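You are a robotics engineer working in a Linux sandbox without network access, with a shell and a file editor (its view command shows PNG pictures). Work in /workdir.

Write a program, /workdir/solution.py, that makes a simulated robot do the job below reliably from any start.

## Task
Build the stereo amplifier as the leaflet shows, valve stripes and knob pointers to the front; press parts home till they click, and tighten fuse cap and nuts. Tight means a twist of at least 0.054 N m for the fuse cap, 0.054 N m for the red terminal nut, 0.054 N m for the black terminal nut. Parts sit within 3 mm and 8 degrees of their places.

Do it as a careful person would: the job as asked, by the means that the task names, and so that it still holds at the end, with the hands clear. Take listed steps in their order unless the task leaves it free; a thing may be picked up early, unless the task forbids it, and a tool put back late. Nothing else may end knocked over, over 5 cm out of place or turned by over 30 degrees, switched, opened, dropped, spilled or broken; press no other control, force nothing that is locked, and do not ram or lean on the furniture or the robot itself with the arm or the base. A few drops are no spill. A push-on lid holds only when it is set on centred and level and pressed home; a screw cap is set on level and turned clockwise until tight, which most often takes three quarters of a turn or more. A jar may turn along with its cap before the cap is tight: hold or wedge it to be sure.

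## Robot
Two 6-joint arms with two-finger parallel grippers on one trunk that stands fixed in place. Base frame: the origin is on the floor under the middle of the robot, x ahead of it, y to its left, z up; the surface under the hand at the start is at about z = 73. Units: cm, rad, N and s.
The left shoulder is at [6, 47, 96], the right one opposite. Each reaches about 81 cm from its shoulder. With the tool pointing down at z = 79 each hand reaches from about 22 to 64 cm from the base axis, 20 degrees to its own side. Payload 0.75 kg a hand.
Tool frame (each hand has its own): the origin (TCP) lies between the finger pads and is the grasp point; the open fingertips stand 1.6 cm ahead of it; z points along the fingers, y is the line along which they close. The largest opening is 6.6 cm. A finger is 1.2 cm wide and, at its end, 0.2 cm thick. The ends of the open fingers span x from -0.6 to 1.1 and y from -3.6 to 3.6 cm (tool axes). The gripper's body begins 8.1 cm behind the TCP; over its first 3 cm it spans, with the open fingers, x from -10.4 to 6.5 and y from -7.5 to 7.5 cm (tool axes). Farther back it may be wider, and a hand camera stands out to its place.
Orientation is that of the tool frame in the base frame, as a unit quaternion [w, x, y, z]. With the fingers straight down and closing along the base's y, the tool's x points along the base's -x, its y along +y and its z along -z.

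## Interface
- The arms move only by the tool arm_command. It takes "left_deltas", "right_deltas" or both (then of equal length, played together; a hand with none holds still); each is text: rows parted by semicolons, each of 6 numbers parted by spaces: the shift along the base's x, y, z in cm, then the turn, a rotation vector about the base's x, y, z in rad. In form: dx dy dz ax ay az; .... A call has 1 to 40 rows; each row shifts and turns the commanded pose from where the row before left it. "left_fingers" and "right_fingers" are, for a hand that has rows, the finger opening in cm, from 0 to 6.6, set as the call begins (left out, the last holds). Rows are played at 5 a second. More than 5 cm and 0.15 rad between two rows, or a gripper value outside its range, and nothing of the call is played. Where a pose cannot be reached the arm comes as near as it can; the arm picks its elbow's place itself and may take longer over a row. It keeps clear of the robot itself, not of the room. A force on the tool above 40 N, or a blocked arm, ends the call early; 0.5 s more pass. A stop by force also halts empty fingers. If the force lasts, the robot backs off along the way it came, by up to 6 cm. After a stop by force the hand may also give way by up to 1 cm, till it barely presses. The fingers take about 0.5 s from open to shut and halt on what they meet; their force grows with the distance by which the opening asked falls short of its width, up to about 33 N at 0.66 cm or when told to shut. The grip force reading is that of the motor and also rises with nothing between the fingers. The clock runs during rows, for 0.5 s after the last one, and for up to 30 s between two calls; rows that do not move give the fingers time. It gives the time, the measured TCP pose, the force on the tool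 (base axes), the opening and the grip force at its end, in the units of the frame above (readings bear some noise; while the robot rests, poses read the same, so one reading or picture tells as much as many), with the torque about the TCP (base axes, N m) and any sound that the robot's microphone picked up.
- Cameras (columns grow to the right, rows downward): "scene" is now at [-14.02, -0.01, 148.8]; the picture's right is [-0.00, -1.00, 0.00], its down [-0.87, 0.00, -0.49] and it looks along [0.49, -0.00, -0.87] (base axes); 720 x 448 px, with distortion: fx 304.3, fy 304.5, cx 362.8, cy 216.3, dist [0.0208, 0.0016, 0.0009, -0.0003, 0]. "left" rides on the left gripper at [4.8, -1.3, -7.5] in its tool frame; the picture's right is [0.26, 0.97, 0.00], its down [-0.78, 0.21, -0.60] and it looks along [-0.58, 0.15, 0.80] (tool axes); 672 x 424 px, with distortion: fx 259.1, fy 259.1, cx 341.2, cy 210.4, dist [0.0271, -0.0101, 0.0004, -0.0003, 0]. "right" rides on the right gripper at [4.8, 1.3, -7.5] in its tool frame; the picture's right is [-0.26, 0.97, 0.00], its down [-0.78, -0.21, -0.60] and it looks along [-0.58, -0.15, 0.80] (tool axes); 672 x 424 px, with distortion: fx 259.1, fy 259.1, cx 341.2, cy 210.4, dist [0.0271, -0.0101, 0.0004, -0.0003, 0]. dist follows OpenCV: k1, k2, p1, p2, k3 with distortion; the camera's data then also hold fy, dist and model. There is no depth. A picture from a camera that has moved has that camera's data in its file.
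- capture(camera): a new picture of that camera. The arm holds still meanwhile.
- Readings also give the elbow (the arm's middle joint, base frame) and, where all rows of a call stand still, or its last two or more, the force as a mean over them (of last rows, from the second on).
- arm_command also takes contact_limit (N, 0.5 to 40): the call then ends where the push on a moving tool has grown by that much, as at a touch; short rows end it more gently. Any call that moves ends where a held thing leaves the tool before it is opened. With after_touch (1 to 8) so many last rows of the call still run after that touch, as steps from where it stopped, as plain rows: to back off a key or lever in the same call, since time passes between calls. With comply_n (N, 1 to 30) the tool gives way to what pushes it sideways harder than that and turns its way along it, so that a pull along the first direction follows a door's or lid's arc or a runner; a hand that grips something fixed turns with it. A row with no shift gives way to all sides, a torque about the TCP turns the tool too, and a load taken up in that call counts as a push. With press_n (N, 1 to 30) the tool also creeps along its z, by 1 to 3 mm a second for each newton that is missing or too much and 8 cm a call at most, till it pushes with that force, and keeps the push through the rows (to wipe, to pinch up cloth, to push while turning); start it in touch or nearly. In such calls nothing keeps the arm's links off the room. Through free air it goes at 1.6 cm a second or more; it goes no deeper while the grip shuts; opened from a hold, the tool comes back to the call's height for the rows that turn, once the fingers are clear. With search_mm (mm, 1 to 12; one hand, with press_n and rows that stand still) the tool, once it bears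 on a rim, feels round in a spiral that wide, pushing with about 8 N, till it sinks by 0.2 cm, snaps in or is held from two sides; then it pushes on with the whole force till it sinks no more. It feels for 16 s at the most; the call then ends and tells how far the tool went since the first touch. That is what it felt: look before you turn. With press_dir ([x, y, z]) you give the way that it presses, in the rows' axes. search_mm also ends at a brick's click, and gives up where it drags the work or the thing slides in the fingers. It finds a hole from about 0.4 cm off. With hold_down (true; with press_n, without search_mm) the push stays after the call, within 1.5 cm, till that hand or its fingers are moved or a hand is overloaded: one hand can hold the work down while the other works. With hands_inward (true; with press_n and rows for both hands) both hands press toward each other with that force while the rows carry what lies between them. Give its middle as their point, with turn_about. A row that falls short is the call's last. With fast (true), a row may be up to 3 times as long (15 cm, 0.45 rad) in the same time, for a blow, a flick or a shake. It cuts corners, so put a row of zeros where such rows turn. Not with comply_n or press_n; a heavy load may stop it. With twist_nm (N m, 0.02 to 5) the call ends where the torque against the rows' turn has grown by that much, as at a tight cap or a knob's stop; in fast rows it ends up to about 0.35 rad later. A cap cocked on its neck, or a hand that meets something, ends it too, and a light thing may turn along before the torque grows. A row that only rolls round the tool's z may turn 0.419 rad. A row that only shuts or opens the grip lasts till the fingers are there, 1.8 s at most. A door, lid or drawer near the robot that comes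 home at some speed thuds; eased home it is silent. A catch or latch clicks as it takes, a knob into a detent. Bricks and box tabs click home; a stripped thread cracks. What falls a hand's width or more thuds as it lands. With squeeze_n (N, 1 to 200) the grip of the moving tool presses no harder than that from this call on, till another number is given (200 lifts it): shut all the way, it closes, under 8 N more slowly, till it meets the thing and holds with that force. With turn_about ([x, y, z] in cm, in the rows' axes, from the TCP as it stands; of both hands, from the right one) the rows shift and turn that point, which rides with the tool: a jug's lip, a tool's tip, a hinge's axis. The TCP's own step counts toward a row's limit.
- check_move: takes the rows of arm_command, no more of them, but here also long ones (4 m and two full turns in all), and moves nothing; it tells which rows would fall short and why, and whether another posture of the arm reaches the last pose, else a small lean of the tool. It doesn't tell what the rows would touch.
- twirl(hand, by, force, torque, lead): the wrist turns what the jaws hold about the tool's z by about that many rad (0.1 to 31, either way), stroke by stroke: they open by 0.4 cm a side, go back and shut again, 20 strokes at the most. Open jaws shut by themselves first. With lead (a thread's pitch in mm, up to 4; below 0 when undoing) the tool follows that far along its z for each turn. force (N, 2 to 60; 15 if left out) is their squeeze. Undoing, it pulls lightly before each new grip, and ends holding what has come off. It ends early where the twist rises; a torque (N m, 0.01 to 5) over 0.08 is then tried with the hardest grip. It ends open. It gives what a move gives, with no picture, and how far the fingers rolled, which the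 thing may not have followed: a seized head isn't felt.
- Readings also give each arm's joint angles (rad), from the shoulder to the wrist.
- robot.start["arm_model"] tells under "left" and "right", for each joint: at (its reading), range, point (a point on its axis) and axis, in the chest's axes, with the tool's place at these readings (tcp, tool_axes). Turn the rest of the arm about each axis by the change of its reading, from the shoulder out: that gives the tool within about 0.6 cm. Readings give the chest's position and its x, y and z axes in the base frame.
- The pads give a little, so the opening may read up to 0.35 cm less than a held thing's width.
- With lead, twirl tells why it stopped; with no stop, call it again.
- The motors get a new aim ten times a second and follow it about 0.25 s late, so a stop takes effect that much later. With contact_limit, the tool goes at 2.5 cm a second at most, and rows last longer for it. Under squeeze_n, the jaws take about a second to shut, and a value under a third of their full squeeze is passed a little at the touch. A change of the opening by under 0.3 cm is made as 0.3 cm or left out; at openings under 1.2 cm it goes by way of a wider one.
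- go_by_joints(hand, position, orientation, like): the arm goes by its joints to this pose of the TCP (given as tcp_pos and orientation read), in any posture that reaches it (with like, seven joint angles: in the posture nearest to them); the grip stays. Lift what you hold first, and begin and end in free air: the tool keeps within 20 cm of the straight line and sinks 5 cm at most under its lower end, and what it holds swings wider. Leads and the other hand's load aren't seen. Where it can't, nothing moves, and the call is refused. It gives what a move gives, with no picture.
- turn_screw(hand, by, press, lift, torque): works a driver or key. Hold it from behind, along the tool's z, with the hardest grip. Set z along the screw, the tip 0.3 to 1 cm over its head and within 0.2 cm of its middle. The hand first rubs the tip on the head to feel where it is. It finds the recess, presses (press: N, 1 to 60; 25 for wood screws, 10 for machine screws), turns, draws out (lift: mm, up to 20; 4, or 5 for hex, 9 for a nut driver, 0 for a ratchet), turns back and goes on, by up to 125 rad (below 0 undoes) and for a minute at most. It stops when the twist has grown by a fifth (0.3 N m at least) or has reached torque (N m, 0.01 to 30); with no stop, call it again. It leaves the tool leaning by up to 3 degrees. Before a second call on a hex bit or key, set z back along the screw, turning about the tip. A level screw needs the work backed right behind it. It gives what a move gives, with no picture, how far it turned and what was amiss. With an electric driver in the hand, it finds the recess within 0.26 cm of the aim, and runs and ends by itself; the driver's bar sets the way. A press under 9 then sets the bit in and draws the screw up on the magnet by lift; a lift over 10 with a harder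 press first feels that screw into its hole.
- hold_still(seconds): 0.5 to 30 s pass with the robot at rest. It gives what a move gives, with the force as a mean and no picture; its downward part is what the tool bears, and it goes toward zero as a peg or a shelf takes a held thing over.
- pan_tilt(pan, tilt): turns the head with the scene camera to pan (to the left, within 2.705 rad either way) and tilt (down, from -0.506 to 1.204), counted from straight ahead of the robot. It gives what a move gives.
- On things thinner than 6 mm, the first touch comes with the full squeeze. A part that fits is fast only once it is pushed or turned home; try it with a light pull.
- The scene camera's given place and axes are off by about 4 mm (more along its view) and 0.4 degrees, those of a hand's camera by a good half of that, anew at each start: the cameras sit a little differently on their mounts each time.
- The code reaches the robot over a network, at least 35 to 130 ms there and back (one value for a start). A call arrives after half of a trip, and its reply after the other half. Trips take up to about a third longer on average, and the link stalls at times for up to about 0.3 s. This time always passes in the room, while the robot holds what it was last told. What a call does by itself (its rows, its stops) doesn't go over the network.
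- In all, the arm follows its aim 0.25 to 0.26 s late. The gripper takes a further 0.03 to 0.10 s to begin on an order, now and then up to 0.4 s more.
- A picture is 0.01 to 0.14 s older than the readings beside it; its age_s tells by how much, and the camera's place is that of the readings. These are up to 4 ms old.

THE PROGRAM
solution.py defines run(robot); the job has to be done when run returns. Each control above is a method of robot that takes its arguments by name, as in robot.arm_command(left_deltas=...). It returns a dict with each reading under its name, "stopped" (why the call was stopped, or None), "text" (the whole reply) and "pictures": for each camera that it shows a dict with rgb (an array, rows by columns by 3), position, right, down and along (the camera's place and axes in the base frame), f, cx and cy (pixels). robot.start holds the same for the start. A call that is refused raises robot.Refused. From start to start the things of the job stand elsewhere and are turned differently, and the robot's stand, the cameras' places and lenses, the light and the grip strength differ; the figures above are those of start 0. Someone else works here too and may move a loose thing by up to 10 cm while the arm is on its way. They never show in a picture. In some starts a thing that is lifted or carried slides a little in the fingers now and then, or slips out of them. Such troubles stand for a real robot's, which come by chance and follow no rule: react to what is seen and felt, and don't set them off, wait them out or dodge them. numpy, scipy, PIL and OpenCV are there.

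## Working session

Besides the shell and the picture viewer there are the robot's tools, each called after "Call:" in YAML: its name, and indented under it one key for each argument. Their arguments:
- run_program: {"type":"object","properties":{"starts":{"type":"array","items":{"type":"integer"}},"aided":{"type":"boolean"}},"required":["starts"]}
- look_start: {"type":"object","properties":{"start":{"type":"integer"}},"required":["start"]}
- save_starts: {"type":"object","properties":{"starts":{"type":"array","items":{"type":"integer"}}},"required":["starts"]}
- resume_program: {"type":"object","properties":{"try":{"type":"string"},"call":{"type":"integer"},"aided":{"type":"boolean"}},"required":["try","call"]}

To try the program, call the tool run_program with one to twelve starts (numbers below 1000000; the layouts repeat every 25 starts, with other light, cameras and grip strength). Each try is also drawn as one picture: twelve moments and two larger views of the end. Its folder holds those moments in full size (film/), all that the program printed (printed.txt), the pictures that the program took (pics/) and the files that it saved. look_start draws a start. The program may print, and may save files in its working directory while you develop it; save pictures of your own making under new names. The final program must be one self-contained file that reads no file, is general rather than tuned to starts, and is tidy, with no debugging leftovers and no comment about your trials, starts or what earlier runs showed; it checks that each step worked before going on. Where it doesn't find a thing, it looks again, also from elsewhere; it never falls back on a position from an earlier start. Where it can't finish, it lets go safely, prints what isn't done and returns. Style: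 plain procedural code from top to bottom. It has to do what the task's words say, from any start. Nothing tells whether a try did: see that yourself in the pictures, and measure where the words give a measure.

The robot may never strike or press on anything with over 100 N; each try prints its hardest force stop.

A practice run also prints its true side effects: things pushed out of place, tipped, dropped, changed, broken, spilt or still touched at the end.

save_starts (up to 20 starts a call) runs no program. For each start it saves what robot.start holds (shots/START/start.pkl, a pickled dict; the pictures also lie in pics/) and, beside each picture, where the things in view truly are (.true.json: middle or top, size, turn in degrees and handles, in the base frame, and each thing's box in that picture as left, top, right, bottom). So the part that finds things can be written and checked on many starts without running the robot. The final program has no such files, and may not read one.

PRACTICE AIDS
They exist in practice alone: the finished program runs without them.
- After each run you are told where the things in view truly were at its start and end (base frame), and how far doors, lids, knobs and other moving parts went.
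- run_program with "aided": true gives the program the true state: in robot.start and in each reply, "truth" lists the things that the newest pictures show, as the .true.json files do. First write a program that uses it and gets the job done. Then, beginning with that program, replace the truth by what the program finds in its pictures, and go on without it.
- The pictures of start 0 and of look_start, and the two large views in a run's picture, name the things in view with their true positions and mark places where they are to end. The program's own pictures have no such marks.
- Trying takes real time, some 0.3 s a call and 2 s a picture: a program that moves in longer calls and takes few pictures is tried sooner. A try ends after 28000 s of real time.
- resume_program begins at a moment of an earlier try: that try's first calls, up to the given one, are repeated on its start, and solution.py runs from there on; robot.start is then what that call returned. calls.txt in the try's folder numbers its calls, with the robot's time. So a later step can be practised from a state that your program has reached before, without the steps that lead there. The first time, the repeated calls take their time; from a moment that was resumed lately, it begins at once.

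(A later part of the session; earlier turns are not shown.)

```bash
cd /workdir; cat src/40*.py src/42*.py src/45*.py
```

```text
# ---------------------------------------------------------------------------
# The chassis and what stands fixed around it. The origin is on the chassis' top
# plate under the middle valve socket, and its front faces -x.
# ---------------------------------------------------------------------------

PANEL, WHITE, BLACK, HOLE = (150, 165, 155), (245, 240, 230), (62, 62, 66), (15, 12, 10)
RED, BRASS, BROWN, WOOD = (200, 65, 65), (225, 185, 70), (115, 75, 65), (235, 185, 135)
MAT, TABLE, STEEL = (105, 145, 180), (195, 198, 192), (215, 212, 210)
MAT_LEVEL, TABLE_LEVEL = -5.2, -6.2
MAT_X, MAT_Y = (-18.56, 14.15), (-43.78, 43.78)
TABLE_HEIGHT = 73.0
# The x and z of the front edge of the deck that the arms stand on, in the base frame.
DECK_EDGE = np.array([18.0, 83.1])


def chassis_model():
    solids = [box(0.8, 0, MAT_LEVEL, 0, 19.9, 33.94, PANEL, fillet=0.25, weight=0.1),
              box(6.9, 0, 0, 6.2, 6.0, 6.8, BLACK, weight=0),
              cylinder(-6.4, 0, 0, 1.05, 0.94, BLACK),
              cylinder(-6.4, 0, 1.05, 1.75, 0.57, BRASS),
              cylinder(-6.4, 0, 1.75, 1.76, 0.35, HOLE),
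              cylinder(-4.2, -15, 0, 0.75, 1.0, STEEL, weight=0.5),
              cylinder(-4.2, -15, 0.75, 0.76, 0.5, (100, 110, 100))]
    for y in (-10.5, 0, 10.5):
        solids += [cylinder(0, y, 0, 1.45, 1.69, WHITE), box(-2.15, y, 0, 0.01, 0.92, 0.43, WHITE)]
        solids += [cylinder(0.88 * np.cos(a), y + 0.88 * np.sin(a), 1.45, 1.46, 0.13, BLACK, weight=0.5)
                   for a in (np.arange(8) + 0.5) * np.pi / 4]
    for side in (-1, 1):
        solids += [cylinder(-2.6, 5.3 * side, 0.05, 0.92, 1.18, WHITE),
                   cylinder(-2.6, 5.3 * side, 0, 0.05, 1.52, WHITE, weight=0.5),
                   box(-4.55, 5.3 * side, 0, 0.01, 0.92, 0.43, WHITE),
                   cylinder(-5.93, 9.8 * side, 0.2, 1.56, 0.24, BRASS, weight=0.1),
                   cylinder(-6.0, 9.8 * side, 0, 0.15, 0.55, STEEL, weight=0),
                   cylinder(7, 7 * side, 0, 1.15, 1.79, (190, 188, 185), weight=0.3),
                   cylinder(7, 7 * side, 1.15, 1.16, 1.51, (110, 120, 110), weight=0.3),
                   box(7, 13.3 * side, 0, 1.15, 5.15, 5.15, BROWN)]
        solids += [cylinder(7, 13.3 * side + y, 1.15, 1.16, 0.36, BRASS, weight=0.5) for y in (-1.5, 1.5)]
        solids += [cylinder(x, 16.3 * side, 0, 0.05, 0.25, WHITE, weight=0.1) for x in (-8.5, 10.1)]
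    for x, colour in ((-6.4, BLACK), (-1.8, RED)):
        solids += [cylinder(x, 15, 0, 0.7, 0.89, colour), cylinder(x, 15, 0.7, 1.75, 0.23, BRASS, weight=0.5)]
    return joined(solids)


def bench_model():
    middle, depth, width = np.mean(MAT_X), np.ptp(MAT_X), np.ptp(MAT_Y)
    solids = [box(middle, 0, MAT_LEVEL - 0.02, MAT_LEVEL, depth, width, MAT),
              box(middle, 0, TABLE_LEVEL, MAT_LEVEL - 0.02, depth, width, (170, 150, 120), weight=0),
              box(16.3, 0, TABLE_LEVEL - 3, TABLE_LEVEL, 79.6, 124, TABLE, weight=0),
              box(-17.45, 34, MAT_LEVEL, MAT_LEVEL + 0.01, 1.1, 16, WHITE, weight=0),
              box(7.3, 31.47, MAT_LEVEL, -3.65, 5.0, 20.94, WOOD),
              box(7.3, -31.48, MAT_LEVEL, -4.04, 4.0, 21.96, WOOD)]
    solids += [box(-1.7, 37.5 * side, MAT_LEVEL, -3.9, 5.4, 5.4, WOOD, weight=0.3) for side in (-1, 1)]
    return joined(solids)


def surroundings_model():
    """What the arms keep clear of besides the bench: the leaflet, the wall, the bin, the shelves, their own deck."""
    leaflet = placed(box(0.5, 22.7, 0, 31, 1.5, 44, SHINY), frame((23.6, 0, TABLE_LEVEL), rot(0.365 * Y)))
    room_around = joined([leaflet, box(0, 71.5, -30, 90, 200, 20, SHINY), box(56, 0, -30, 90, 42, 200, SHINY),
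                          box(43, -97, -30, 90, 60, 60, SHINY)])
    feet = [cylinder(*shoulder(hand)[:2], 83, 92, 9.5, SHINY) for hand in SIDE]
    return joined([placed(room_around, WORLD["bench"]), box(DECK_EDGE[0] - 30, 0, 70, DECK_EDGE[1], 60, 122, SHINY)] + feet)


def unseen_model():
    """The space that parts may take up while it isn't known where they are."""
    return placed(joined([box(0, 0, -30, MAT_LEVEL + 6.3, 50, 116, SHINY), box(7.3, 31.5, -30, 5.6, 5, 20, SHINY),
                          box(0.8, 0, -30, 3.5, 20, 34, SHINY)]), WORLD["bench"])
# ---------------------------------------------------------------------------
# The parts. A part's origin is the middle of the face that it is seated on; as
# fitted, its z points up and its stripe or pointer faces -x.
# ---------------------------------------------------------------------------

BLUE, CREAM, GREEN, IRON = (50, 80, 165), (240, 225, 190), (40, 150, 55), (85, 85, 92)
EBONY, GOLD = (60, 50, 48), (200, 160, 60)


def kind(solids, radius, grips, rise, proud, fastening="click", symmetry=24):
    """Its radius and the heights to grip it at, the best first; how high over its seat it meets the rim,
    and how high it stands there before it is fastened; and its number of like ways round."""
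    model = joined(solids)
    foot, top = height_span(model)
    return {"model": model, "radius": radius, "grips": grips, "rise": rise, "proud": proud, "fastening": fastening,
            "symmetry": symmetry, "foot": foot, "top": top}


def rod(low, high, radius, colour, **more):
    return cylinder(0, 0, low, high, radius, colour, **more)


def nut(colour):
    return kind([rod(0.33, 1.58, 0.88, colour), rod(0, 0.33, 0.6, colour), rod(-0.005, 1.585, 0.24, HOLE)],
                0.88, (1.05,), 1.05, 0.6, "screw")


def valve(bulb, dome, plate, mica, base, **handling):
    """A valve, from the profiles of its glass, the heights and size of its plate, and its base."""
    return kind([lathed(bulb, GLASS, weight=0.5), lathed(bulb[-1:] + dome, SHINY), box(0, 0, *plate, IRON, weight=0.5)]
                + [rod(z, z + 0.03, mica, SHINY, weight=0.5) for z in (plate[0] - 0.03, plate[1])] + base,
                symmetry=1, **handling)


def octal_base(colour):
    return [rod(0, 1.95, 1.53, colour), box(-1.57, 0, 0.16, 1.93, 0.02, 0.44, WHITE),
            rod(-1.35, 0, 0.95, SHINY, weight=0)]


KINDS = {
    "cartridge fuse": kind([rod(0.63, 2.56, 0.29, GLASS), rod(0, 0.63, 0.3, SHINY), rod(2.56, 3.19, 0.3, SHINY)],
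                           0.3, (2.75,), 1.65, 0.4, "loose"),
    "pilot lamp jewel": kind([rod(0, 0.87, 0.89, SHINY), rod(-0.63, 0, 0.47, SHINY),
                              lathed([(0.87, 0.75), (1.32, 0.56), (1.51, 0.1)], GREEN)],
                             0.89, (0.68,), 0.63, 0.2),
    "fuse cap": kind([rod(0, 2.48, 0.97, BLACK), rod(-0.005, 0.1, 0.6, HOLE)], 0.97, (1.6, 1.0, 2.0), 0.7, 0.35, "screw"),
    "black terminal nut": nut(BLACK),
    "red terminal nut": nut(RED),
    "pointer knob": kind([lathed([(0, 1.43), (1.92, 1.37), (2.09, 1.23)], CREAM),
                          box(-0.73, 0, 2.09, 2.11, 1.32, 0.26, BLACK)], 1.43, (1.3,), 1.4, 0.2, symmetry=1),
    "output transformer": kind([box(0, 0, 0, 5.06, 5.12, 5.12, IRON, fillet=0.3), box(0, 0, 5.06, 5.08, 0.6, 4, GOLD)]
                               + [cylinder(0, y, -1.05, 0, 0.17, BRASS) for y in (-1.5, 1.5)],
                               2.56, (2.7, 3.8, 1.5), 1.05, 0.27, symmetry=2),
    "smoothing capacitor": kind([rod(0, 5.78, 1.46, BLUE, fillet=0.15), rod(5.78, 5.8, 1.2, WHITE)],
                                1.46, (4.0, 2.8, 4.9, 1.4), 1.15, 0.1),
    "valve shield": kind([rod(0, 6.27, 1.38, SHINY), rod(-0.005, 0.1, 1.25, BLACK), rod(6.2, 6.275, 0.56, HOLE)],
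                         1.38, (4.4, 3.1, 5.4, 1.5), 5.9, 0.2),
    "small driver valve": valve([(0, 1.04), (4.1, 1.04)], [(4.62, 0.74), (4.93, 0.2)], (0.73, 3.3, 0.59, 1.27), 0.81,
                                [box(-1.05, 0, 0.15, 1.95, 0.02, 0.43, SHINY, weight=0.3),
                                 rod(-0.65, 0, 0.6, SHINY, weight=0)],
                                radius=1.04, grips=(1.4, 2.4, 3.5), rise=0.65, proud=0.33),
    "output valve": valve([(1.95, 1.46), (6.8, 1.46)], [(7.62, 1.2), (7.92, 0.5)], (2.82, 5.95, 1.0, 1.73), 1.2,
                          octal_base(EBONY), radius=1.46, grips=(4.6, 6.0), rise=1.35, proud=0.2),
    "rectifier valve": valve([(1.95, 1.4), (4.84, 1.93), (5.93, 1.99), (7.6, 1.61)], [(8.63, 1.07), (9.12, 0.23)],
                             (2.95, 6.55, 1.0, 1.78), 1.18, octal_base(BROWN),
                             radius=1.97, grips=(5.4,), rise=1.35, proud=0.2),
}

# The leaflet's steps: each part and its seat on the chassis.
STEPS = [("cartridge fuse", (-6.4, 0, 0.1)),
         ("fuse cap", (-6.4, 0, 1.05)), ("pilot lamp jewel", (-4.2, -15, 0.75)),
         ("red terminal nut", (-1.8, 15, 0.7)), ("black terminal nut", (-6.4, 15, 0.7)),
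         ("pointer knob", (-6, -9.8, 0.2)), ("pointer knob", (-6, 9.8, 0.2)),
         ("output transformer", (7, -13.3, 1.15)), ("output transformer", (7, 13.3, 1.15)),
         ("smoothing capacitor", (7, -7, 0.05)), ("smoothing capacitor", (7, 7, 0.05)),
         ("small driver valve", (-2.6, 5.3, 0.92)), ("small driver valve", (-2.6, -5.3, 0.92)),
         ("valve shield", (-2.6, 5.3, 0.05)), ("valve shield", (-2.6, -5.3, 0.05)),
         ("output valve", (0, -10.5, 1.45)), ("rectifier valve", (0, 0, 1.45)), ("output valve", (0, 10.5, 1.45))]

# How far a part may be off its seat sideways, upward and by angle, and the twist in N m that is taken for tight.
ALLOWED = np.array([0.3, 0.3, np.radians(8)])
TIGHT = 0.08

# The holes of the racks: where a part that stands in one has its origin.
RACK_HOLES = [("output valve", (7.3, 39, -3.65)), ("output valve", (7.3, 31.5, -3.65)),
              ("rectifier valve", (7.3, 24, -3.65)),
              ("small driver valve", (7.3, -23, -4.04)), ("small driver valve", (7.3, -29.5, -4.04)),
              ("cartridge fuse", (7.3, -35.5, MAT_LEVEL)), ("pilot lamp jewel", (7.3, -40.5, -4.04))]


def on_bench(position, turn=None):
    return WORLD["bench"] @ frame(position, turn)


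def on_chassis(position):
    return WORLD["chassis"] @ frame(position)


def hole_at(part, pose):
    """The hole of a rack or the seat that a part would stand in at a pose, or None."""
    holes = [on_bench(hole) for name, hole in RACK_HOLES if name == part["name"]]
    holes += [on_chassis(seat) for name, seat in STEPS if name == part["name"]]
    return next((hole for hole in holes if pose[2, 2] > 0.9 and np.linalg.norm((hole - pose)[:3, 3]) < 1), None)


def rim_height(part, pose):
    return 0 if hole_at(part, pose) is None else part["rise"]


def place_chassis(pose):
    """Notes where the chassis stands; what is fitted goes along with it."""
    for part in WORLD["parts"]:
        if part["fitted"]:
            part["pose"] = pose @ inverse(WORLD["chassis"]) @ part["pose"]
    WORLD["chassis"] = pose
    WORLD["fixtures"] = joined([placed(chassis_model(), pose), placed(bench_model(), WORLD["bench"])])


def new_part(name, pose):
    return dict(KINDS[name], name=name, pose=pose, hand=None, fast=False, fitted=False)


def part_pose(part):
    """Where a part is. The pose of a held part is kept in its hand's tool frame."""
    return true_tool(part["hand"]) @ part["pose"] if part["hand"] else part["pose"]


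def middle_of(part, pose=None):
    return apply(part_pose(part) if pose is None else pose, Z * part["top"] / 2)


def parts_model(*left_out):
    return joined([chosen(WORLD["fixtures"], slice(0))]
                  + [placed(part["model"], part_pose(part)) for part in WORLD["parts"]
                     if not any(part is other for other in left_out)])


def obstacles(*left_out):
    return joined([WORLD["fixtures"], WORLD["surroundings"], parts_model(*left_out)])
# ---------------------------------------------------------------------------
# The shape of a hand, in its tool frame.
# ---------------------------------------------------------------------------

FINGERTIP = np.array([0.35, 0.0, 1.55])
WIDE_OPEN = 6.6
# Sections of a finger: z, its span along x, and how far out from the tip its two faces lie.
FINGER = np.array([[1.55, -0.12, 0.8, 0.0, 0.12], [-3.3, -2.15, 1.8, 0.5, 2.3], [-4.3, -2.55, 2.65, 0.6, 2.6],
                   [-5.4, -2.9, 2.85, 0.7, 2.75], [-6.1, -2.1, 2.05, 0.75, 2.75], [-8.0, -2.1, 2.05, 0.75, 2.75]])


def hand_balls():
    """Balls that fill a shut hand, and which way each moves as it opens. Those far from the tip are padded."""
    balls = []
    for z, count in ((1.5, 3), (1.05, 3), (0.5, 2), (-0.2, 2), (-1.1, 2), (-2.2, 2), (-3.5, 3), (-5.0, 3), (-7.0, 2)):
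        left, right, inner, outer = (np.interp(-z, -FINGER[:, 0], column) for column in FINGER.T[1:])
        half = (outer - inner) / 2
        balls += [(x, side * (inner + half), z, 1.15 * half, side)
                  for x in np.linspace(left + half, right - half, count) for side in (-1, 1)]
    balls += [(x, y, -9.3, 1.8, 0) for x in (-1.6, 0.9) for y in np.linspace(-6.2, 6.2, 6)]
    balls += [(x, y, z, radius, 0) for y in (-1.4, 1.4) for x, z, radius in (
        (5.15, -8.2, 1.0), (-9.6, -10.3, 0.55), (-10.3, -11.9, 1.0), (-7.8, -11.8, 1.9))]
    balls += [(-5, 0, -12, 1.8, 0), (-1.3, 0, -12.5, 3, 0), (0, 0, -16, 4.3, 0), (0, 0, -20, 3.8, 0)]
    balls = np.array(balls)
    balls[:, 3] += 0.03 * np.linalg.norm(balls[:, :3] - FINGERTIP, axis=1)
    return balls[:, :4], np.outer(balls[:, 4], (0, 0.5, 0, 0))


SHUT_HAND, HAND_SPREAD = hand_balls()
HAND_BODY = SHUT_HAND[HAND_SPREAD[:, 1] == 0]


def moved_balls(poses, balls):
    """Balls carried by a pose, or by each of several poses."""
    points = balls[..., :3] @ np.swapaxes(poses[..., :3, :3], -1, -2) + poses[..., None, :3, 3]
    return np.concatenate([points, np.broadcast_to(balls[..., 3:], points.shape[:-1] + (1,))], -1)


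def finger_pieces(opening):
    """The corners of small blocks that cover both fingers."""
    heights = np.array([1.6, 1.1, 0.6, 0, -0.7, -1.5, -2.4, -3.3, -4.3, -5.4, -6.1, -8])
    left, right, inner, outer = (np.interp(-heights, -FINGER[:, 0], column) for column in FINGER.T[1:])
    across = np.linspace(left - 0.1, right + 0.1, 4)
    return np.array([[(across[i + a, k + b], side * (opening / 2 + y), heights[k + b])
                      for a in (0, 1) for b in (0, 1) for y in (inner[k + b] - 0.08, outer[k + b] + 0.25)]
                     for i in range(3) for k in range(len(heights) - 1) for side in (-1, 1)])
```

```bash
cd /workdir; cat src/50*.py src/52*.py
```

```text
# ---------------------------------------------------------------------------
# Driving the arms. The joints sag and trail their aims by their friction, and
# their readings are off by amounts that are estimated from pictures of the bench.
# ---------------------------------------------------------------------------

WORLD = {}
ARMS = {}
# For each joint, in rad or rad per N m: sag under weight, friction, its growth with weight, give under a push.
SAG = np.array([0, 2.3, 1.9, 6, 6, 0]) * 1e-3
FRICTION = np.array([2.3, 7.5, 6, 2.2, 3.6, 2.8]) * 1e-3
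LOAD_FRICTION = np.array([0, 1.1, 0.5, 2, 2.5, 0]) * 1e-3
GIVE = np.array([4.5, 4.5, 5, 18, 18, 30]) * 1e-3
# Joint offsets, camera mount (shift, turn) and arm base (shift, turn).
ERROR_SPREAD = np.repeat([0.015, 0.06, 0.2, 0.004, 1.5, 0.012], 3)
TOUCH = 5.5
STILL = np.zeros(6)
NEIGHBOURS = np.mgrid[-4:5, -4:5, -4:5].reshape(3, -1).T


def read_joints(reply, hand):
    """Joint angles, sharpened by the finer readings of the tool and the elbow."""
    q = np.delete(np.array(reply[hand + "_joint angles"], float), 2)
    tool, points, axes = arm_chain(hand, q)
    elbow = np.cross(axes, points[2] - points) * (np.arange(6) < 2)[:, None]
    slopes = np.vstack([np.cross(axes, tool[:3, 3] - points).T, elbow.T, 10 * np.eye(6)])
    misses = np.r_[reply[hand + "_tcp_pos"] - tool[:3, 3], reply[hand + "_elbow"] - points[2], np.zeros(6)]
    return q + np.linalg.lstsq(slopes, misses, rcond=None)[0]


def note_readings(reply):
    for hand, arm in ARMS.items():
        arm.update(q=read_joints(reply, hand), opening=reply[hand + "_opening"],
                   force=np.array(reply[hand + "_force"], float))
    note_sounds(reply)


def note_sounds(reply):
    for line in reply["text"].splitlines():
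        if line.startswith("heard"):
            WORLD["clicks"] += line.count("snap") + line.count("click") - line.count("pop")


def usual_slack(hand, q):
    """The leads of the aim at which each joint begins to turn back, and to turn on."""
    tool, points, axes = arm_chain(hand, q)
    weights = ((7.8, 0.35 * points[0] + 0.65 * points[2], 1), (10.9, (points[2] + points[3]) / 2, 2),
               (11.0, points[3] + 8.6 * tool[:3, 2], 4))
    load = sum(np.sum(np.cross(middle - points, -Z * weight / 100) * axes, 1) * (np.arange(6) <= last)
               for weight, middle, last in weights)
    return np.outer((-1, 1), FRICTION + LOAD_FRICTION * np.abs(load)) - SAG * load


def set_up_arms(robot):
    WORLD.clear()
    WORLD.update(robot=robot, parts=[], unseen=[], clicks=0, dice=np.random.default_rng(0))
    for hand in SIDE:
        q = read_joints(robot.start, hand)
        mount = inverse(tool_pose(hand, q)) @ stated_camera_pose(robot.start["pictures"][hand])
        slack = usual_slack(hand, q)
        ARMS[hand] = {"aim": q + slack.mean(0), "slack": slack, "heading": np.zeros(6), "stated mount": mount,
                      "errors": np.zeros(18), "doubt": np.diag(ERROR_SPREAD ** 2), "sightings": [],
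                      "local error": np.eye(4), "load": None}
    note_readings(robot.start)


def base_error(hand):
    arm = ARMS[hand]
    shift, turn = arm["errors"][12:15], arm["errors"][15:]
    return arm["local error"] @ frame(shoulder(hand) + shift, rot(turn)) @ frame(-shoulder(hand))


def true_tool(hand, q=None):
    """Where the tool truly is at the given, or else the present, joint readings."""
    arm = ARMS[hand]
    return base_error(hand) @ tool_pose(hand, (arm["q"] if q is None else q) + arm["errors"][:6])


def camera_mount(hand):
    return nudged(ARMS[hand]["stated mount"], ARMS[hand]["errors"][6:12])


def clear_of_deck(hand, q):
    """Whether the robot, which goes by its readings alone, will find its hand clear of its own deck."""
    angles = q.reshape(-1, 6) * np.where([1, 0, 0, 1, 0, 1], -SIDE[hand], 1)
    if not len(angles):
        return np.zeros(q.shape[:-1], bool)
    upper = Rotation.from_euler("ZY", angles[:, :2])
    lower = upper * Rotation.from_euler("Y", angles[:, 2:3] - np.pi / 2)
    wrist = shoulder(hand) + upper.apply(UPPER_ARM) + lower.apply(FOREARM * X)
    turn = (lower * Rotation.from_euler("XYX", angles[:, 3:])).as_matrix() @ FLANGE_TO_TOOL
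    points = wrist[:, ::2, None] + turn[:, ::2] @ (HAND_BODY[:, :3] + WRIST_TO_TCP * Z).T
    gaps = np.linalg.norm((points - DECK_EDGE[:, None]).clip(0), axis=1) - HAND_BODY[:, 3]
    return (gaps.min(1) > 0.4).reshape(q.shape[:-1])


def joints_for(hand, poses, margin=0.05):
    """The joint readings at which the tool truly has each pose; NaN where it is out of reach."""
    q = inverse_kinematics(hand, inverse(base_error(hand)) @ poses, ARMS[hand]["errors"][:6], margin)
    return np.where(clear_of_deck(hand, np.nan_to_num(q))[..., None], q, np.nan)


def point_slopes(hand, point):
    """How a point of the tool moves with each joint."""
    tool, points, axes = arm_chain(hand, ARMS[hand]["q"] + ARMS[hand]["errors"][:6])
    return np.cross(axes, apply(tool, point) - points)


def command(hand, rows, fingers=None, **options):
    if fingers is not None:
        options[hand + "_fingers"] = float(np.clip(fingers, 0, WIDE_OPEN))
    text = "; ".join(" ".join("%.5f" % value for value in row) for row in rows)
    reply = WORLD["robot"].arm_command(**{hand + "_deltas": text}, **options)
    note_readings(reply)
    reply["cut short"] = bool(reply["stopped"]) or "out of reach" in reply["text"]
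    if reply["cut short"]:
        slack = usual_slack(hand, ARMS[hand]["q"])
        ARMS[hand].update(aim=ARMS[hand]["q"] + slack.mean(0), slack=slack, heading=np.zeros(6))
    return reply


def play(hand, aims, pace=1.0, rest=0, **options):
    """Sends the arm's aim through the given joint angles, then lets it rest for some rows."""
    arm = ARMS[hand]
    rows, pose = [], tool_pose(hand, arm["aim"])
    for aim in aims:
        step = difference(tool_pose(hand, aim), pose)
        count = 1 + int(max(np.linalg.norm(step[:3]) / 4, np.linalg.norm(step[3:]) / 0.135,
                            np.abs(aim - arm["aim"]).max() / 0.22) / pace)
        while True:
            poses = [pose] + [tool_pose(hand, q) for q in np.linspace(arm["aim"], aim, count + 1)[1:]]
            steps = np.array([difference(b, a) for a, b in zip(poses, poses[1:])])
            if np.all(np.linalg.norm(steps.reshape(-1, 2, 3), axis=2) < (4.8, 0.145)):
                break
            count += 1
        rows += list(steps)
        arm["aim"], pose = aim, poses[-1]
    rows += [STILL] * rest
    for first in range(0, len(rows), 40):
        reply = command(hand, rows[first:first + 40], **options)
        if reply["cut short"]:
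            break
    return reply


def drive(hand, path, **options):
    """Moves through joint readings, with each aim set ahead by the joints' slack."""
    arm = ARMS[hand]
    aims, before, heading = [], arm["q"], arm["heading"]
    for q in path:
        heading = np.where(np.abs(q - before) > 0.002, np.sign(q - before), heading)
        slack = usual_slack(hand, q)
        aims.append(q + slack.mean(0) + heading * np.ptp(slack, axis=0) / 2)
        before = q
    reply = play(hand, aims, **options)
    if not reply["cut short"]:
        miss = (path[-1] - arm["q"]) * (options.get("rest", 0) > 0 and abs(bearing(hand)) < 9)
        play_share = 0.7 * miss.clip(-0.012, 0.012)
        arm.update(slack=slack + play_share, aim=arm["aim"] - miss + play_share, heading=heading)
    return reply


def learn_slack(hand, before):
    """In free air, a joint that has just moved is at one end of its slack, and none is beyond it."""
    arm = ARMS[hand]
    moved, lead = arm["q"] - before, arm["aim"] - arm["q"]
    for j in range(6):
        end = int(lead[j] > arm["slack"][:, j].mean())
        way, surplus = 2 * end - 1, lead[j] - arm["slack"][end, j]
        if moved[j] * way > 0.0015 or surplus * way > 0:
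            arm["slack"][slice(None) if way == arm["heading"][j] else end, j] += surplus
        if moved[j] * way > 0.0015:
            arm["heading"][j] = way


def shift_aim(hand, shifts):
    """Shifts the aim by the given steps. Tells whether they were played."""
    aim = inverse_kinematics(hand, shifted(tool_pose(hand, ARMS[hand]["aim"]), np.sum(shifts, 0)), 0, -0.15)
    if np.isnan(aim[0]) or command(hand, [np.r_[shift, 0, 0, 0] for shift in shifts] + [STILL])["cut short"]:
        return False
    ARMS[hand]["aim"] = aim
    return True


def shift_to(hand, point, target):
    """Brings a point of the tool to a place nearby. The aim is only shifted, as turns are played coarsely."""
    arm = ARMS[hand]
    tool, points, axes = arm_chain(hand, arm["aim"])
    per_shift = np.linalg.inv(np.hstack([np.cross(axes, tool[:3, 3] - points), axes]))[:3]
    slopes = point_slopes(hand, point)
    miss = target - apply(true_tool(hand), point)
    shift, before = miss, arm["q"]
    for step in (0.3, 0.1, 0.04, 0.015):
        shifts = shift + step * NEIGHBOURS
        lead = arm["aim"] - arm["q"] + shifts @ per_shift
        left = (miss - (lead - lead.clip(*arm["slack"])) @ slopes) * (1, 1, 0.3)
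        shift = shifts[np.argmin(np.sum(left ** 2 + 0.004 * (shifts - miss) ** 2, 1))]
    count = 1 + int(np.linalg.norm(shift) / 0.7)
    played = shift_aim(hand, [shift / count] * count)
    if played and -TOUCH - 2.5 < bearing(hand) < TOUCH:
        learn_slack(hand, before)
    return played


def bearing(hand):
    """How hard the tool bears down, in N, going by the shoulder's torque. Friction adds a little."""
    _, points, axes = arm_chain(hand, ARMS[hand]["q"])
    lever = np.cross(axes[1], points[3] - points[1])
    return lever @ ARMS[hand]["force"] / lever[2]
# ---------------------------------------------------------------------------
# Paths that keep clear of the bench, the parts and the other arm.
# ---------------------------------------------------------------------------

def arm_balls(hand, q, opening, loaded=True):
    """Balls that fill a hand, its forearm and what it holds."""
    arm = ARMS[hand]
    tool, points, _ = arm_chain(hand, q + arm["errors"][:6])
    balls = [moved_balls(tool, SHUT_HAND + opening * HAND_SPREAD),
             np.column_stack([np.linspace(points[3], points[2], 6)[1:], np.full(5, 4.5)])]
    if loaded and arm["load"]:
        part = arm["load"]
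        radius = np.linalg.norm(part["model"]["half"][0, :2]) if part["symmetry"] == 2 else part["radius"]
        heights = np.linspace(part["foot"] + 0.6 * radius, part["top"] - 0.6 * radius, 5)
        balls.append(moved_balls(tool @ part["pose"], np.array([(0, 0, z, radius) for z in heights])))
    return moved_balls(base_error(hand), np.vstack(balls))


def arm_model(hand):
    balls = arm_balls(hand, ARMS[hand]["q"], ARMS[hand]["opening"])
    return joined([solid(BALL, b[:3], [b[3] + 1.3] * 3, SHINY, weight=0) for b in balls if b[3] > 0.4])


def all_obstacles(hand):
    return joined([obstacles(ARMS[hand]["load"]), arm_model(OTHER[hand])] + WORLD["unseen"])


def rising(hand, q, height):
    """Joint readings that lift the tool straight up, or about the shoulder where that is out of reach."""
    path, count = [q], int(np.ceil(height / 2))
    for _ in range(count):
        pose = true_tool(hand, path[-1])
        lifted = joints_for(hand, shifted(pose, Z * height / count))
        if np.isnan(lifted[0]):
            lifted = path[-1].copy()
            lifted[1] -= height / count / np.linalg.norm(pose[:3, 3] - shoulder(hand))
        path.append(lifted)
    return path


def way_to(hand, start, goal, opening, model):
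    """Joint readings that lead up, across and down to the goal with as much room as its ends allow, or None."""
    ups, downs = rising(hand, start, 16), rising(hand, goal, 16)
    own = [room(model, np.array([arm_balls(hand, q, opening) for q in path]), 3) for path in (ups, downs)]
    usable = [np.minimum.accumulate(r.min(1)) > min(r[0].min(), 0.5) - 0.15 for r in own]
    most = np.min([r[some].max(0) for r, some in zip(own, usable)], 0) - 0.15
    for i, j in sorted(itertools.product((0, 1, 2, 4, 6, 8), repeat=2), key=sum):
        count = 2 + int(np.abs(ups[i] - downs[j]) @ (50, 40, 30, 15, 15, 10) / 3)
        needed = most.clip(-0.6, min(2.5, 0.15 * count))
        if usable[0][i] and usable[1][j] and np.all(np.minimum(own[0][i], own[1][j]) > needed):
            across = np.linspace(ups[i], downs[j], count)
            balls = np.array([arm_balls(hand, q, opening) for q in across])
            if np.all(room(model, balls, 3) > needed) and clear_of_deck(hand, across[1:]).all():
                return ups[1:i + 1] + downs[j::-1]
    return None


def any_way_to(hand, goal, opening):
    """A way to the goal, if need be by a place of retreat from either end; or None."""
    start, model = ARMS[hand]["q"], all_obstacles(hand)
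    path = way_to(hand, start, goal, opening, model)
    retreats = [home_joints(hand)]
    for tool in (true_tool(hand), true_tool(hand, goal)):
        retreats += [joints_for(hand, shifted(tool, 6 * way + Z)) for way in (-tool[:3, 2], X, -X, Y, -Y)]
    for q in retreats:
        if not path and np.isfinite(q[0]) and room(model, arm_balls(hand, q, opening), 2).min() > 1:
            first = way_to(hand, start, q, opening, model)
            second = first and way_to(hand, q, goal, opening, model)
            path = second and first + second
    return path


def home_joints(hand):
    return inverse_kinematics(hand, frame((26, 38 * SIDE[hand], 105), DOWN), 0, 0)


def travel(hand, goal, fingers=None):
    """Takes the arm to the given joint readings. Tells whether it got there."""
    arm = ARMS[hand]
    if np.isnan(goal[0]):
        return False
    if np.abs(goal - arm["q"]).max() > 0.3:
        arm["local error"] = np.eye(4)
    for _ in range(3):
        path = any_way_to(hand, goal, max(arm["opening"], fingers or 0))
        if not path:
            return False
        if drive(hand, path, fingers=fingers, rest=2)["stopped"]:
            lift(hand, 3.0)
        if np.linalg.norm(difference(true_tool(hand, goal), true_tool(hand)) * np.repeat([1, 12], 3)) < 2:
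            return True
    return False


def go_home(hand):
    return np.abs(ARMS[hand]["q"] - home_joints(hand)).max() < 0.1 or travel(hand, home_joints(hand))


def make_way(hand):
    """Gets the other arm out of a hand's way."""
    return go_home(OTHER[hand]) or (go_home(hand) and go_home(OTHER[hand]))


def lift(hand, height, **options):
    return drive(hand, rising(hand, ARMS[hand]["q"], height)[1:], pace=0.25, **options)


def height_over(hand, point, goal):
    return apply(true_tool(hand), point)[2] - apply(goal, point)[2]


def offset_from(hand, point, goal):
    return (apply(true_tool(hand), point) - apply(goal, point)) * (1, 1, 0)


def lower(hand, point, goal):
    """Lowers a point of the tool to its place in a goal pose, correcting sideways on the way down."""
    for _ in range(22):
        height = height_over(hand, point, goal)
        if height < 0.08 or bearing(hand) > TOUCH + 2:
            break
        centred = np.linalg.norm(offset_from(hand, point, goal)) < min(0.06 + 0.2 * height, 0.2)
        step = np.clip(0.45 * height, 0.2, 0.8) if centred else 0.05
        if not shift_to(hand, point, apply(goal, point) + max(height - step, 0) * Z):
            break


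def draw_up(hand, point, height, pull=18):
    """Raises a point of the tool straight up, pulling no harder than given. Tells whether it came free."""
    start = true_tool(hand)
    for k in range(30):
        risen = height_over(hand, point, start)
        if risen > height or bearing(hand) < -pull:
            return risen > height
        step = 0.3 + 0.6 * max(risen, 0) * (np.linalg.norm(offset_from(hand, point, start)) < 0.25)
        if not shift_to(hand, point, apply(start, point) + max(risen + step, 0.2 * k) * Z):
            return not lift(hand, height - risen + 0.3)["stopped"]
    return False
```

```bash
cd /workdir; cat src/55*.py src/56*.py
```

```text
# ---------------------------------------------------------------------------
# Finding where a camera is from the bench's edges, and calibrating the arms.
# ---------------------------------------------------------------------------

VIEW_DOUBT = np.diag(np.repeat([0.03, 0.0008], 3) ** 2)
SLIDE_SPREAD = np.array([0.35, 0.35, 1e-4, 1e-6, 1e-6, 0.02])
# Lines of sight of a hand's camera that pass its open fingers, and how unwelcome each is.
CLEAR_SIGHTS = np.array([(0, -0.5, 1), (0, -0.25, 1), (0, 0.15, 1)])
SIGHT_COSTS = np.array([0, 0.1, 0.5])


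def hues(rgb):
    """Brightness and two colour ratios, on scales where a change of light is a shift."""
    red, green, blue = np.moveaxis(np.log(np.maximum(rgb, 0) + 12), -1, 0)
    return np.stack([0.2 * (red + green + blue), 2 * (red - blue), 2 * (2 * green - red - blue)], -1)


def pixel_grid(view, step):
    pixels = np.mgrid[4:view["size"][0]:step, 4:view["size"][1]:step].reshape(2, -1).T.astype(float)
    return pixels[in_sight(view, pixels)]


def best_likeness(view, points, colours, moves):
    """Of several rigid moves of coloured points, the one after which the picture looks most like them."""
    picture = hues(cv2.GaussianBlur(view["image"], (0, 0), 1.5))
    expected = hues(colours)
    scores = []
    for move in moves:
        pixels = project(view, apply(move, points))
        shown = in_sight(view, pixels)
        if shown.mean() < 0.3:
            scores.append(-1)
            continue
        a, b = sample(picture, pixels[shown]), expected[shown]
        a, b = a - a.mean(0), b - b.mean(0)
        scores.append(np.sum(a * b) / np.sqrt(np.sum(a * a) * np.sum(b * b) + 1e-9))
    return moves[int(np.argmax(scores))]


def roughly_align(view, model, pivot):
    """Turns a view about a pivot until its colours agree with the model."""
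    eye, ways = view["pose"][:3, 3], unit(rays(view, pixel_grid(view, 9)))
    first, depth, normal = cast(model, eye, ways)
    colours = shaded(model, first, normal)
    known = (colours[:, 0] >= 0) & (depth < 45)
    points, move = (eye + ways * depth[:, None])[known], np.eye(4)
    for step, count in ((0.045, 4), (0.015, 2)):
        turns = np.array(list(itertools.product(range(-count, count + 1), repeat=3))) * step
        move = best_likeness(view, points, colours[known],
                             [frame(pivot, rot(turn)) @ frame(-pivot) @ move for turn in turns])
    view["pose"] = inverse(move) @ view["pose"]


def align(view, model, others, spans, doubt):
    """Moves a view until the model's edges lie on the picture's. Gives what the picture told."""
    guess, firmness = view["pose"], np.linalg.inv(doubt)
    for span in spans:
        expected = outline(view, model, others, 6 if span > 3 else 4)
        edges = find_edges(view, expected, span)
        for share in (0.7, 0.5, 0.3, 0.25):
            miss, slope = edge_errors(view, edges)
            slopes = -np.hstack([slope, np.cross(edges["point"] - view["pose"][:3, 3], slope)])
            weight = edges["weight"] * trust(miss, share * span + 0.3) * 2 / span
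            told = {"pose": view["pose"], "firmness": slopes.T @ (slopes * weight[:, None]),
                    "pull": slopes.T @ (weight * miss)}
            view["pose"] = nudged(view["pose"], np.linalg.solve(
                told["firmness"] + firmness, told["pull"] - firmness @ difference(view["pose"], guess)))
    told["match"] = np.sum(edges["weight"] * trust(miss, 1.0)) / (expected["weight"].sum() + 10)
    return told


def camera_slopes(hand, q):
    """A hand camera's pose, and how it changes with each of the arm's errors."""
    base = base_error(hand)
    tool, points, axes = arm_chain(hand, q + ARMS[hand]["errors"][:6])
    camera = base @ tool @ camera_mount(hand)
    eye, turn, none = camera[:3, 3], tool[:3, :3], np.zeros((3, 3))
    shifts = [np.cross(axes, eye - apply(base, points)).T, turn, none, np.eye(3),
              np.cross(np.eye(3), eye - shoulder(hand)).T]
    return camera, np.block([shifts, [axes.T, none, turn, none, np.eye(3)]])


def estimate_errors(hand):
    """Fits the arm's errors to the camera poses that pictures of the bench have told."""
    arm = ARMS[hand]
    settled = len(arm["sightings"]) > 6
    for _ in range(1 if settled else 3):
        firmness = np.diag(ERROR_SPREAD ** -2)
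        pull = -firmness @ arm["errors"]
        for told in arm["sightings"]:
            camera, slopes = camera_slopes(hand, told["q"])
            soften = np.linalg.inv(np.eye(6) + told["firmness"] @ VIEW_DOUBT)
            strain = soften @ (told["pull"] + told["firmness"] @ difference(told["pose"], camera))
            weight = 1 / (1 + settled * strain @ VIEW_DOUBT @ strain / 6)
            firmness += weight * slopes.T @ soften @ told["firmness"] @ slopes
            pull += weight * slopes.T @ strain
        arm["doubt"] = np.linalg.inv(firmness)
        arm["errors"] = arm["errors"] + arm["doubt"] @ pull


def mark_robot(view):
    """Notes where, and how far off, a hand's view shows its own fingers and the other arm."""
    blocks = [apply(true_tool(hand), finger_pieces(arm["opening"])) for hand, arm in ARMS.items()]
    other = OTHER[view["hand"]]
    balls = arm_balls(other, ARMS[other]["q"], ARMS[other]["opening"], loaded=False)
    balls = balls[np.linalg.norm(balls[:, :3] - true_tool(other)[:3, 3], axis=1) > 8.5]
    corners = np.array(list(itertools.product((-0.75, 0.75), repeat=3)))
    blocks = np.vstack(blocks + [balls[:, None, :3] + balls[:, None, 3:] * corners])
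    local = apply(inverse(view["pose"]), blocks)
    pixels = (local[..., :2] / np.maximum(local[..., 2:], 0.3) * view["f"] + view["centre"]).astype(np.int32)
    depth = local[..., 2].mean(1)
    for k in np.argsort(-depth)[:np.sum(depth > 0)]:
        cv2.fillConvexPoly(view["robot depth"], cv2.convexHull(pixels[k]), float(depth[k]))


def follow_chassis(view):
    """Moves the chassis to where a view clearly shows it, if it has slid. Tells whether it has."""
    old, model = WORLD["chassis"], chassis_model()
    others = joined([placed(bench_model(), WORLD["bench"]), parts_model()])
    edges = outline(view, placed(model, old), others)
    near = np.linalg.norm(edges["point"] - view["pose"][:3, 3], axis=1) < 25
    if edges["weight"][near].sum() < 60:
        return False
    pivot = frame(np.average(edges["point"], 0, edges["weight"]))
    new, match = fit_pose(model, [view], others, old, pivot, SLIDE_SPREAD, (1.0,))
    if match < 0.5 or np.linalg.norm(difference(new @ inverse(old) @ pivot, pivot) / SLIDE_SPREAD) < 0.3:
        return False
    before, after = (evidence(placed(model, pose), [view], others) for pose in (old, new))
    log("chassis", difference(new, old), match, before, after)
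    if after > 1.5 * max(before, 0) + 10:
        place_chassis(new)
    return WORLD["chassis"] is new


def take_view(hand):
    """A picture from a hand, placed by the bench's edges; it also refines the arm's calibration."""
    arm = ARMS[hand]
    reply = WORLD["robot"].capture(camera=hand)
    note_sounds(reply)
    view = make_view(reply["pictures"][hand])
    arm["local error"] = np.eye(4)
    guess, slopes = camera_slopes(hand, arm["q"])
    doubt = slopes @ arm["doubt"] @ slopes.T + VIEW_DOUBT
    blur = view["f"][0] * math.sqrt(np.trace(doubt[3:, 3:]) + np.trace(doubt[:3, :3]) / 400)
    view.update(pose=guess, hand=hand)
    mark_robot(view)
    if blur > 15:
        roughly_align(view, WORLD["fixtures"], true_tool(hand)[:3, 3])
    spans = [span for span in (14, 9, 6, 4) if span < 3 * blur] + [2.5]
    told = align(view, WORLD["fixtures"], parts_model(), spans, doubt * (4 if blur > 3 else 1))
    if blur < 6 and WORLD["parts"] and follow_chassis(view):
        view["pose"] = guess
        follow_chassis(view)
        told = align(view, WORLD["fixtures"], parts_model(), spans, doubt)
    view["match"] = told["match"]
    if told["match"] < 0.45:
        view["pose"] = guess
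    elif len(arm["sightings"]) < 40 and all(np.abs(arm["q"] - old["q"]).max() > 0.15 for old in arm["sightings"]):
        arm["sightings"].append(dict(told, q=arm["q"]))
        estimate_errors(hand)
    arm["local error"] = view["pose"] @ inverse(camera_slopes(hand, arm["q"])[0])
    return view


def eyes_around(target, distances, elevations):
    """Places from which to look at a target."""
    distance, up, around = (a.ravel() for a in np.meshgrid(distances, np.radians(elevations), SPINS))
    return target + (distance * [np.cos(up) * np.cos(around), np.cos(up) * np.sin(around), np.sin(up)]).T


def share_seen(model, points, eyes):
    """For each eye, the share of the points that the model leaves in sight."""
    return np.mean([cast(model, point, eyes - point)[1] > np.linalg.norm(eyes - point, axis=1)
                    for point in points], 0)


def look_from(hand, target, eyes, costs, novelty=0.0):
    """Points a hand's camera at a target from the cheapest place that it can get to. Tells whether it could."""
    arm, mount = ARMS[hand], camera_mount(hand)
    sights = pointing(CLEAR_SIGHTS @ mount[:3, :3].T)
    holds = np.array([[rot(roll * Z) @ sight.T for roll in SPINS[::2]] for sight in sights])
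    tools = np.tile(np.eye(4), (len(eyes),) + holds.shape[:2] + (1, 1))
    tools[..., :3, :3] = pointing(target - eyes)[:, None, None] @ holds
    tools[..., :3, 3] = eyes[:, None, None] - tools[..., :3, :3] @ mount[:3, 3]
    q = joints_for(hand, tools, 0.1)
    costs = costs[:, None, None] + SIGHT_COSTS[:, None] + 0.3 * posture_cost(q) + 0.1 * np.abs(q - arm["q"]).max(-1)
    for told in arm["sightings"] if novelty else []:
        costs += novelty * np.exp(-np.sum(((q - told["q"]) * (2, 2, 2, 1.5, 1.5, 0.6)) ** 2, -1) / 2)
    order = np.argsort(np.nan_to_num(costs, nan=np.inf), axis=None)[:np.isfinite(costs).sum()]
    model, tries = all_obstacles(hand), 0
    for some in np.array_split(order, 1 + len(order) // 200):
        balls = moved_balls(tools.reshape(-1, 4, 4)[some], SHUT_HAND + WIDE_OPEN * HAND_SPREAD)
        for k in some[room(model, balls, 2).min(-1, initial=2) > 1.3][:3]:
            if travel(hand, q.reshape(-1, 6)[k], WIDE_OPEN):
                return True
            tries += 1
        if tries > 8:
            break
    return False


def find_bench():
    """Finds the chassis, and with it the mat and the racks, with the head's camera."""
    model = joined([chassis_model(), bench_model()])
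    eye = np.array([-40.0, 0, 70])
    ways = unit(np.mgrid[-17:18:1.2, -48:48:1.2, MAT_LEVEL:0:10].reshape(3, -1).T - eye)
    first, depth, normal = cast(model, eye, ways)
    points, colours = eye + ways * depth[:, None], shaded(model, first, normal)
    for pan, tilt in ((0, 0.9), (0.3, 0.8), (-0.3, 0.8)):
        WORLD["robot"].pan_tilt(pan=pan, tilt=tilt)
        view = make_view(WORLD["robot"].capture(camera="scene")["pictures"]["scene"])
        bench = frame((46, 0, TABLE_HEIGHT - TABLE_LEVEL))
        for step, count in ((2.5, 9), (1.0, 2), (0.4, 2)):
            span = range(-count, count + 1)
            moves = [nudged(bench, step * np.array([i, j, 0, 0, 0, 0.03 * k]))
                     for i in span for j in span for k in range(-2, 3)]
            bench = best_likeness(view, points, colours, moves)
        stated = view["pose"]
        told = align(view, placed(model, bench), None, (4, 3, 2), np.diag(np.repeat([1.0, 0.01], 3) ** 2))
        if told["match"] > 0.3:
            bench = stated @ inverse(view["pose"]) @ bench
            WORLD["bench"] = frame((*bench[:2, 3], TABLE_HEIGHT - TABLE_LEVEL), rot(rotvec(bench) * Z))
            place_chassis(WORLD["bench"])
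            WORLD["surroundings"] = surroundings_model()
            return True
    return False
# ---------------------------------------------------------------------------
# Fitting a part's pose to pictures.
# ---------------------------------------------------------------------------

NOISE = np.random.default_rng(0).normal(size=(6, 1200, 6))
RESTING_SPREAD = np.array([0.4, 0.4, 0.25, 0.08, 0.08, 0.2])


def part_edges(view, model, others):
    """The edge points of a part that a view shows. Glass hides nothing."""
    glass = np.all(model["colour"] == GLASS, 1)
    found = [outline(view, chosen(model, ~glass), others, 3.5)]
    if glass.any():
        found.append(outline(view, dict(model, weight=model["weight"] * glass), others, 3.5))
    return joined(found)


def pose_slopes(slope, points, pivot, spread):
    """How each edge moves in its picture, for a shift along or a turn about each axis of a pivot by its spread."""
    return np.hstack([slope @ pivot[:3, :3], np.cross(points - pivot[:3, 3], slope) @ pivot[:3, :3]]) * spread


def stepped(pose, pivot, step):
    return pivot @ nudged(np.eye(4), step) @ inverse(pivot) @ pose


def search_step(views, outlines, pivot, spread, taken, reach):
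    """The step, in units of the spread, that puts most of the outlines on edges; found by a swarm of guesses."""
    offsets = np.arange(-36, 36.1, 0.75)
    slopes = np.vstack([pose_slopes(edge_slopes(view, edges), edges["point"], pivot, spread)
                        for view, edges in zip(views, outlines)]).astype(np.float32)
    strength = np.vstack([edge_strength(view, edges, offsets) for view, edges in zip(views, outlines)])
    weight = np.concatenate([edges["weight"] for edges in outlines])
    some = slice(0, None, 1 + len(weight) // 400)
    slopes, strength, weight = slopes[some], strength[some], weight[some] / (weight[some].sum() + 5)
    gain = strength / (strength + 20)
    gain -= 0.6 * ndimage.uniform_filter1d(gain, 13)
    blur = reach * np.sqrt(weight @ np.sum(slopes ** 2, 1))
    steps = np.zeros((40, 6))
    for k, noise in enumerate(NOISE):
        size = 1.3 * 0.55 ** k
        steps = np.vstack([steps, np.repeat(steps, 30, 0) + reach * size * noise])
        table = ndimage.gaussian_filter1d(ndimage.maximum_filter1d(gain, 1 + 2 * int(0.2 * blur * size)),
                                          0.5 + 0.2 * blur * size)
        index = ((steps.astype(np.float32) @ slopes.T - offsets[0]) / 0.75 + 0.5).clip(0, len(offsets) - 1)
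        scores = table[np.arange(len(table)), index.astype(int)] @ weight - 0.002 * np.sum((taken + steps) ** 2, 1)
        steps = steps[np.argsort(-scores)[:40]]
    return steps[:5].mean(0)


def fit_pose(model, views, others, guess, pivot, spread, reaches=(1.0, 0.4)):
    """A model's pose near a guess, and the share of its edges that the views confirm."""
    taken = np.zeros(6)
    for reach in reaches + (0,):
        pose = stepped(guess, pivot, taken * spread)
        outlines = [part_edges(view, placed(model, pose), others) for view in views]
        if reach:
            taken += search_step(views, outlines, stepped(pivot, pivot, taken * spread), spread, taken, reach)
    found = [find_edges(view, edges, 2.5) for view, edges in zip(views, outlines)]
    miss, slope = (np.concatenate(column) for column in zip(*map(edge_errors, views, found)))
    found = joined(found)
    slopes = pose_slopes(slope, found["point"], stepped(pivot, pivot, taken * spread), spread)
    for scale in (2.5, 1.8, 1.4, 1.2, 1.2):
        weighted = slopes.T * found["weight"] * trust(miss, scale) * 0.5
        step = np.linalg.solve(weighted @ slopes + np.eye(6), weighted @ miss - taken)
        taken, miss = taken + step, miss - slopes @ step
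    match = found["weight"] @ trust(miss, 2.0) / (joined(outlines)["weight"].sum() + 5)
    return stepped(guess, pivot, taken * spread), match


def evidence(model, views, others):
    """Grows with each edge of a model that the views have, and falls with each that they lack."""
    total = 0
    for view in views if model["weight"].any() else []:
        edges = part_edges(view, model, others)
        strength = edge_strength(view, edges, np.linspace(-1.2, 1.2, 3)).max(1)
        total += edges["weight"] @ (strength / (strength + 12) - 0.42)
    return total


def like_turns(part):
    """The turns of a part that move only its stripe, pointer or pins."""
    if part["symmetry"] == 2:
        middle = frame(Z * part["top"] / 2)
        faces = [turned(angle, Y) for angle in SPINS[::6]] + [turned(angle, X) for angle in SPINS[6::12]]
        return [middle @ face @ turned(spin, Z) @ inverse(middle) for face in faces for spin in (0, np.pi / 2)]
    return [turned(spin, Z) for spin in (np.radians(np.arange(0, 360, 8)) if part["symmetry"] == 1 else [0])]


def marks_of(part):
    """Which of a part's solids tell how it is turned about its axis."""
    model = part["model"]
    return ((model["centre"][:, 1] != 0) | (model["form"] == BOX)) & (np.arange(len(model["form"])) > 0)


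def resting_pose(part, guess, views):
    """A part's pose near a guess, whichever way round it is; its match; and by how much that way round beats any other."""
    model, others = part["model"], joined([WORLD["fixtures"], parts_model(part)])
    marks = marks_of(part)
    upright = part["symmetry"] == 1 and guess[2, 2] > 0.9
    fits = []
    for _ in range(1 if upright or part["symmetry"] == 2 or part["fastening"] == "loose" else 3):
        fits.append(fit_pose(chosen(model, ~marks), views, others, guess, frame(middle_of(part, guess)),
                             RESTING_SPREAD)[0])
        guess = fits[-1] @ frame(Z * (part["top"] + part["foot"]), rot(np.pi * Y))
    ways = []
    for pose in fits[-2:]:
        body = evidence(placed(chosen(model, ~marks), pose), views, others)
        ways += [(body + evidence(placed(dict(model, weight=marks * 1.0), pose @ turn), views, others), pose @ turn)
                 for turn in like_turns(part)]
    best, pose = max(ways, key=lambda way: way[0])
    rivals = [score for score, other in ways if np.linalg.norm(difference(other, pose)[3:]) > 0.7]
    pose, match = fit_pose(model, views, others, pose, frame(middle_of(part, pose)), 0.5 * RESTING_SPREAD, (0.5,))
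    return pose, match, best - max(rivals, default=-np.inf)
```

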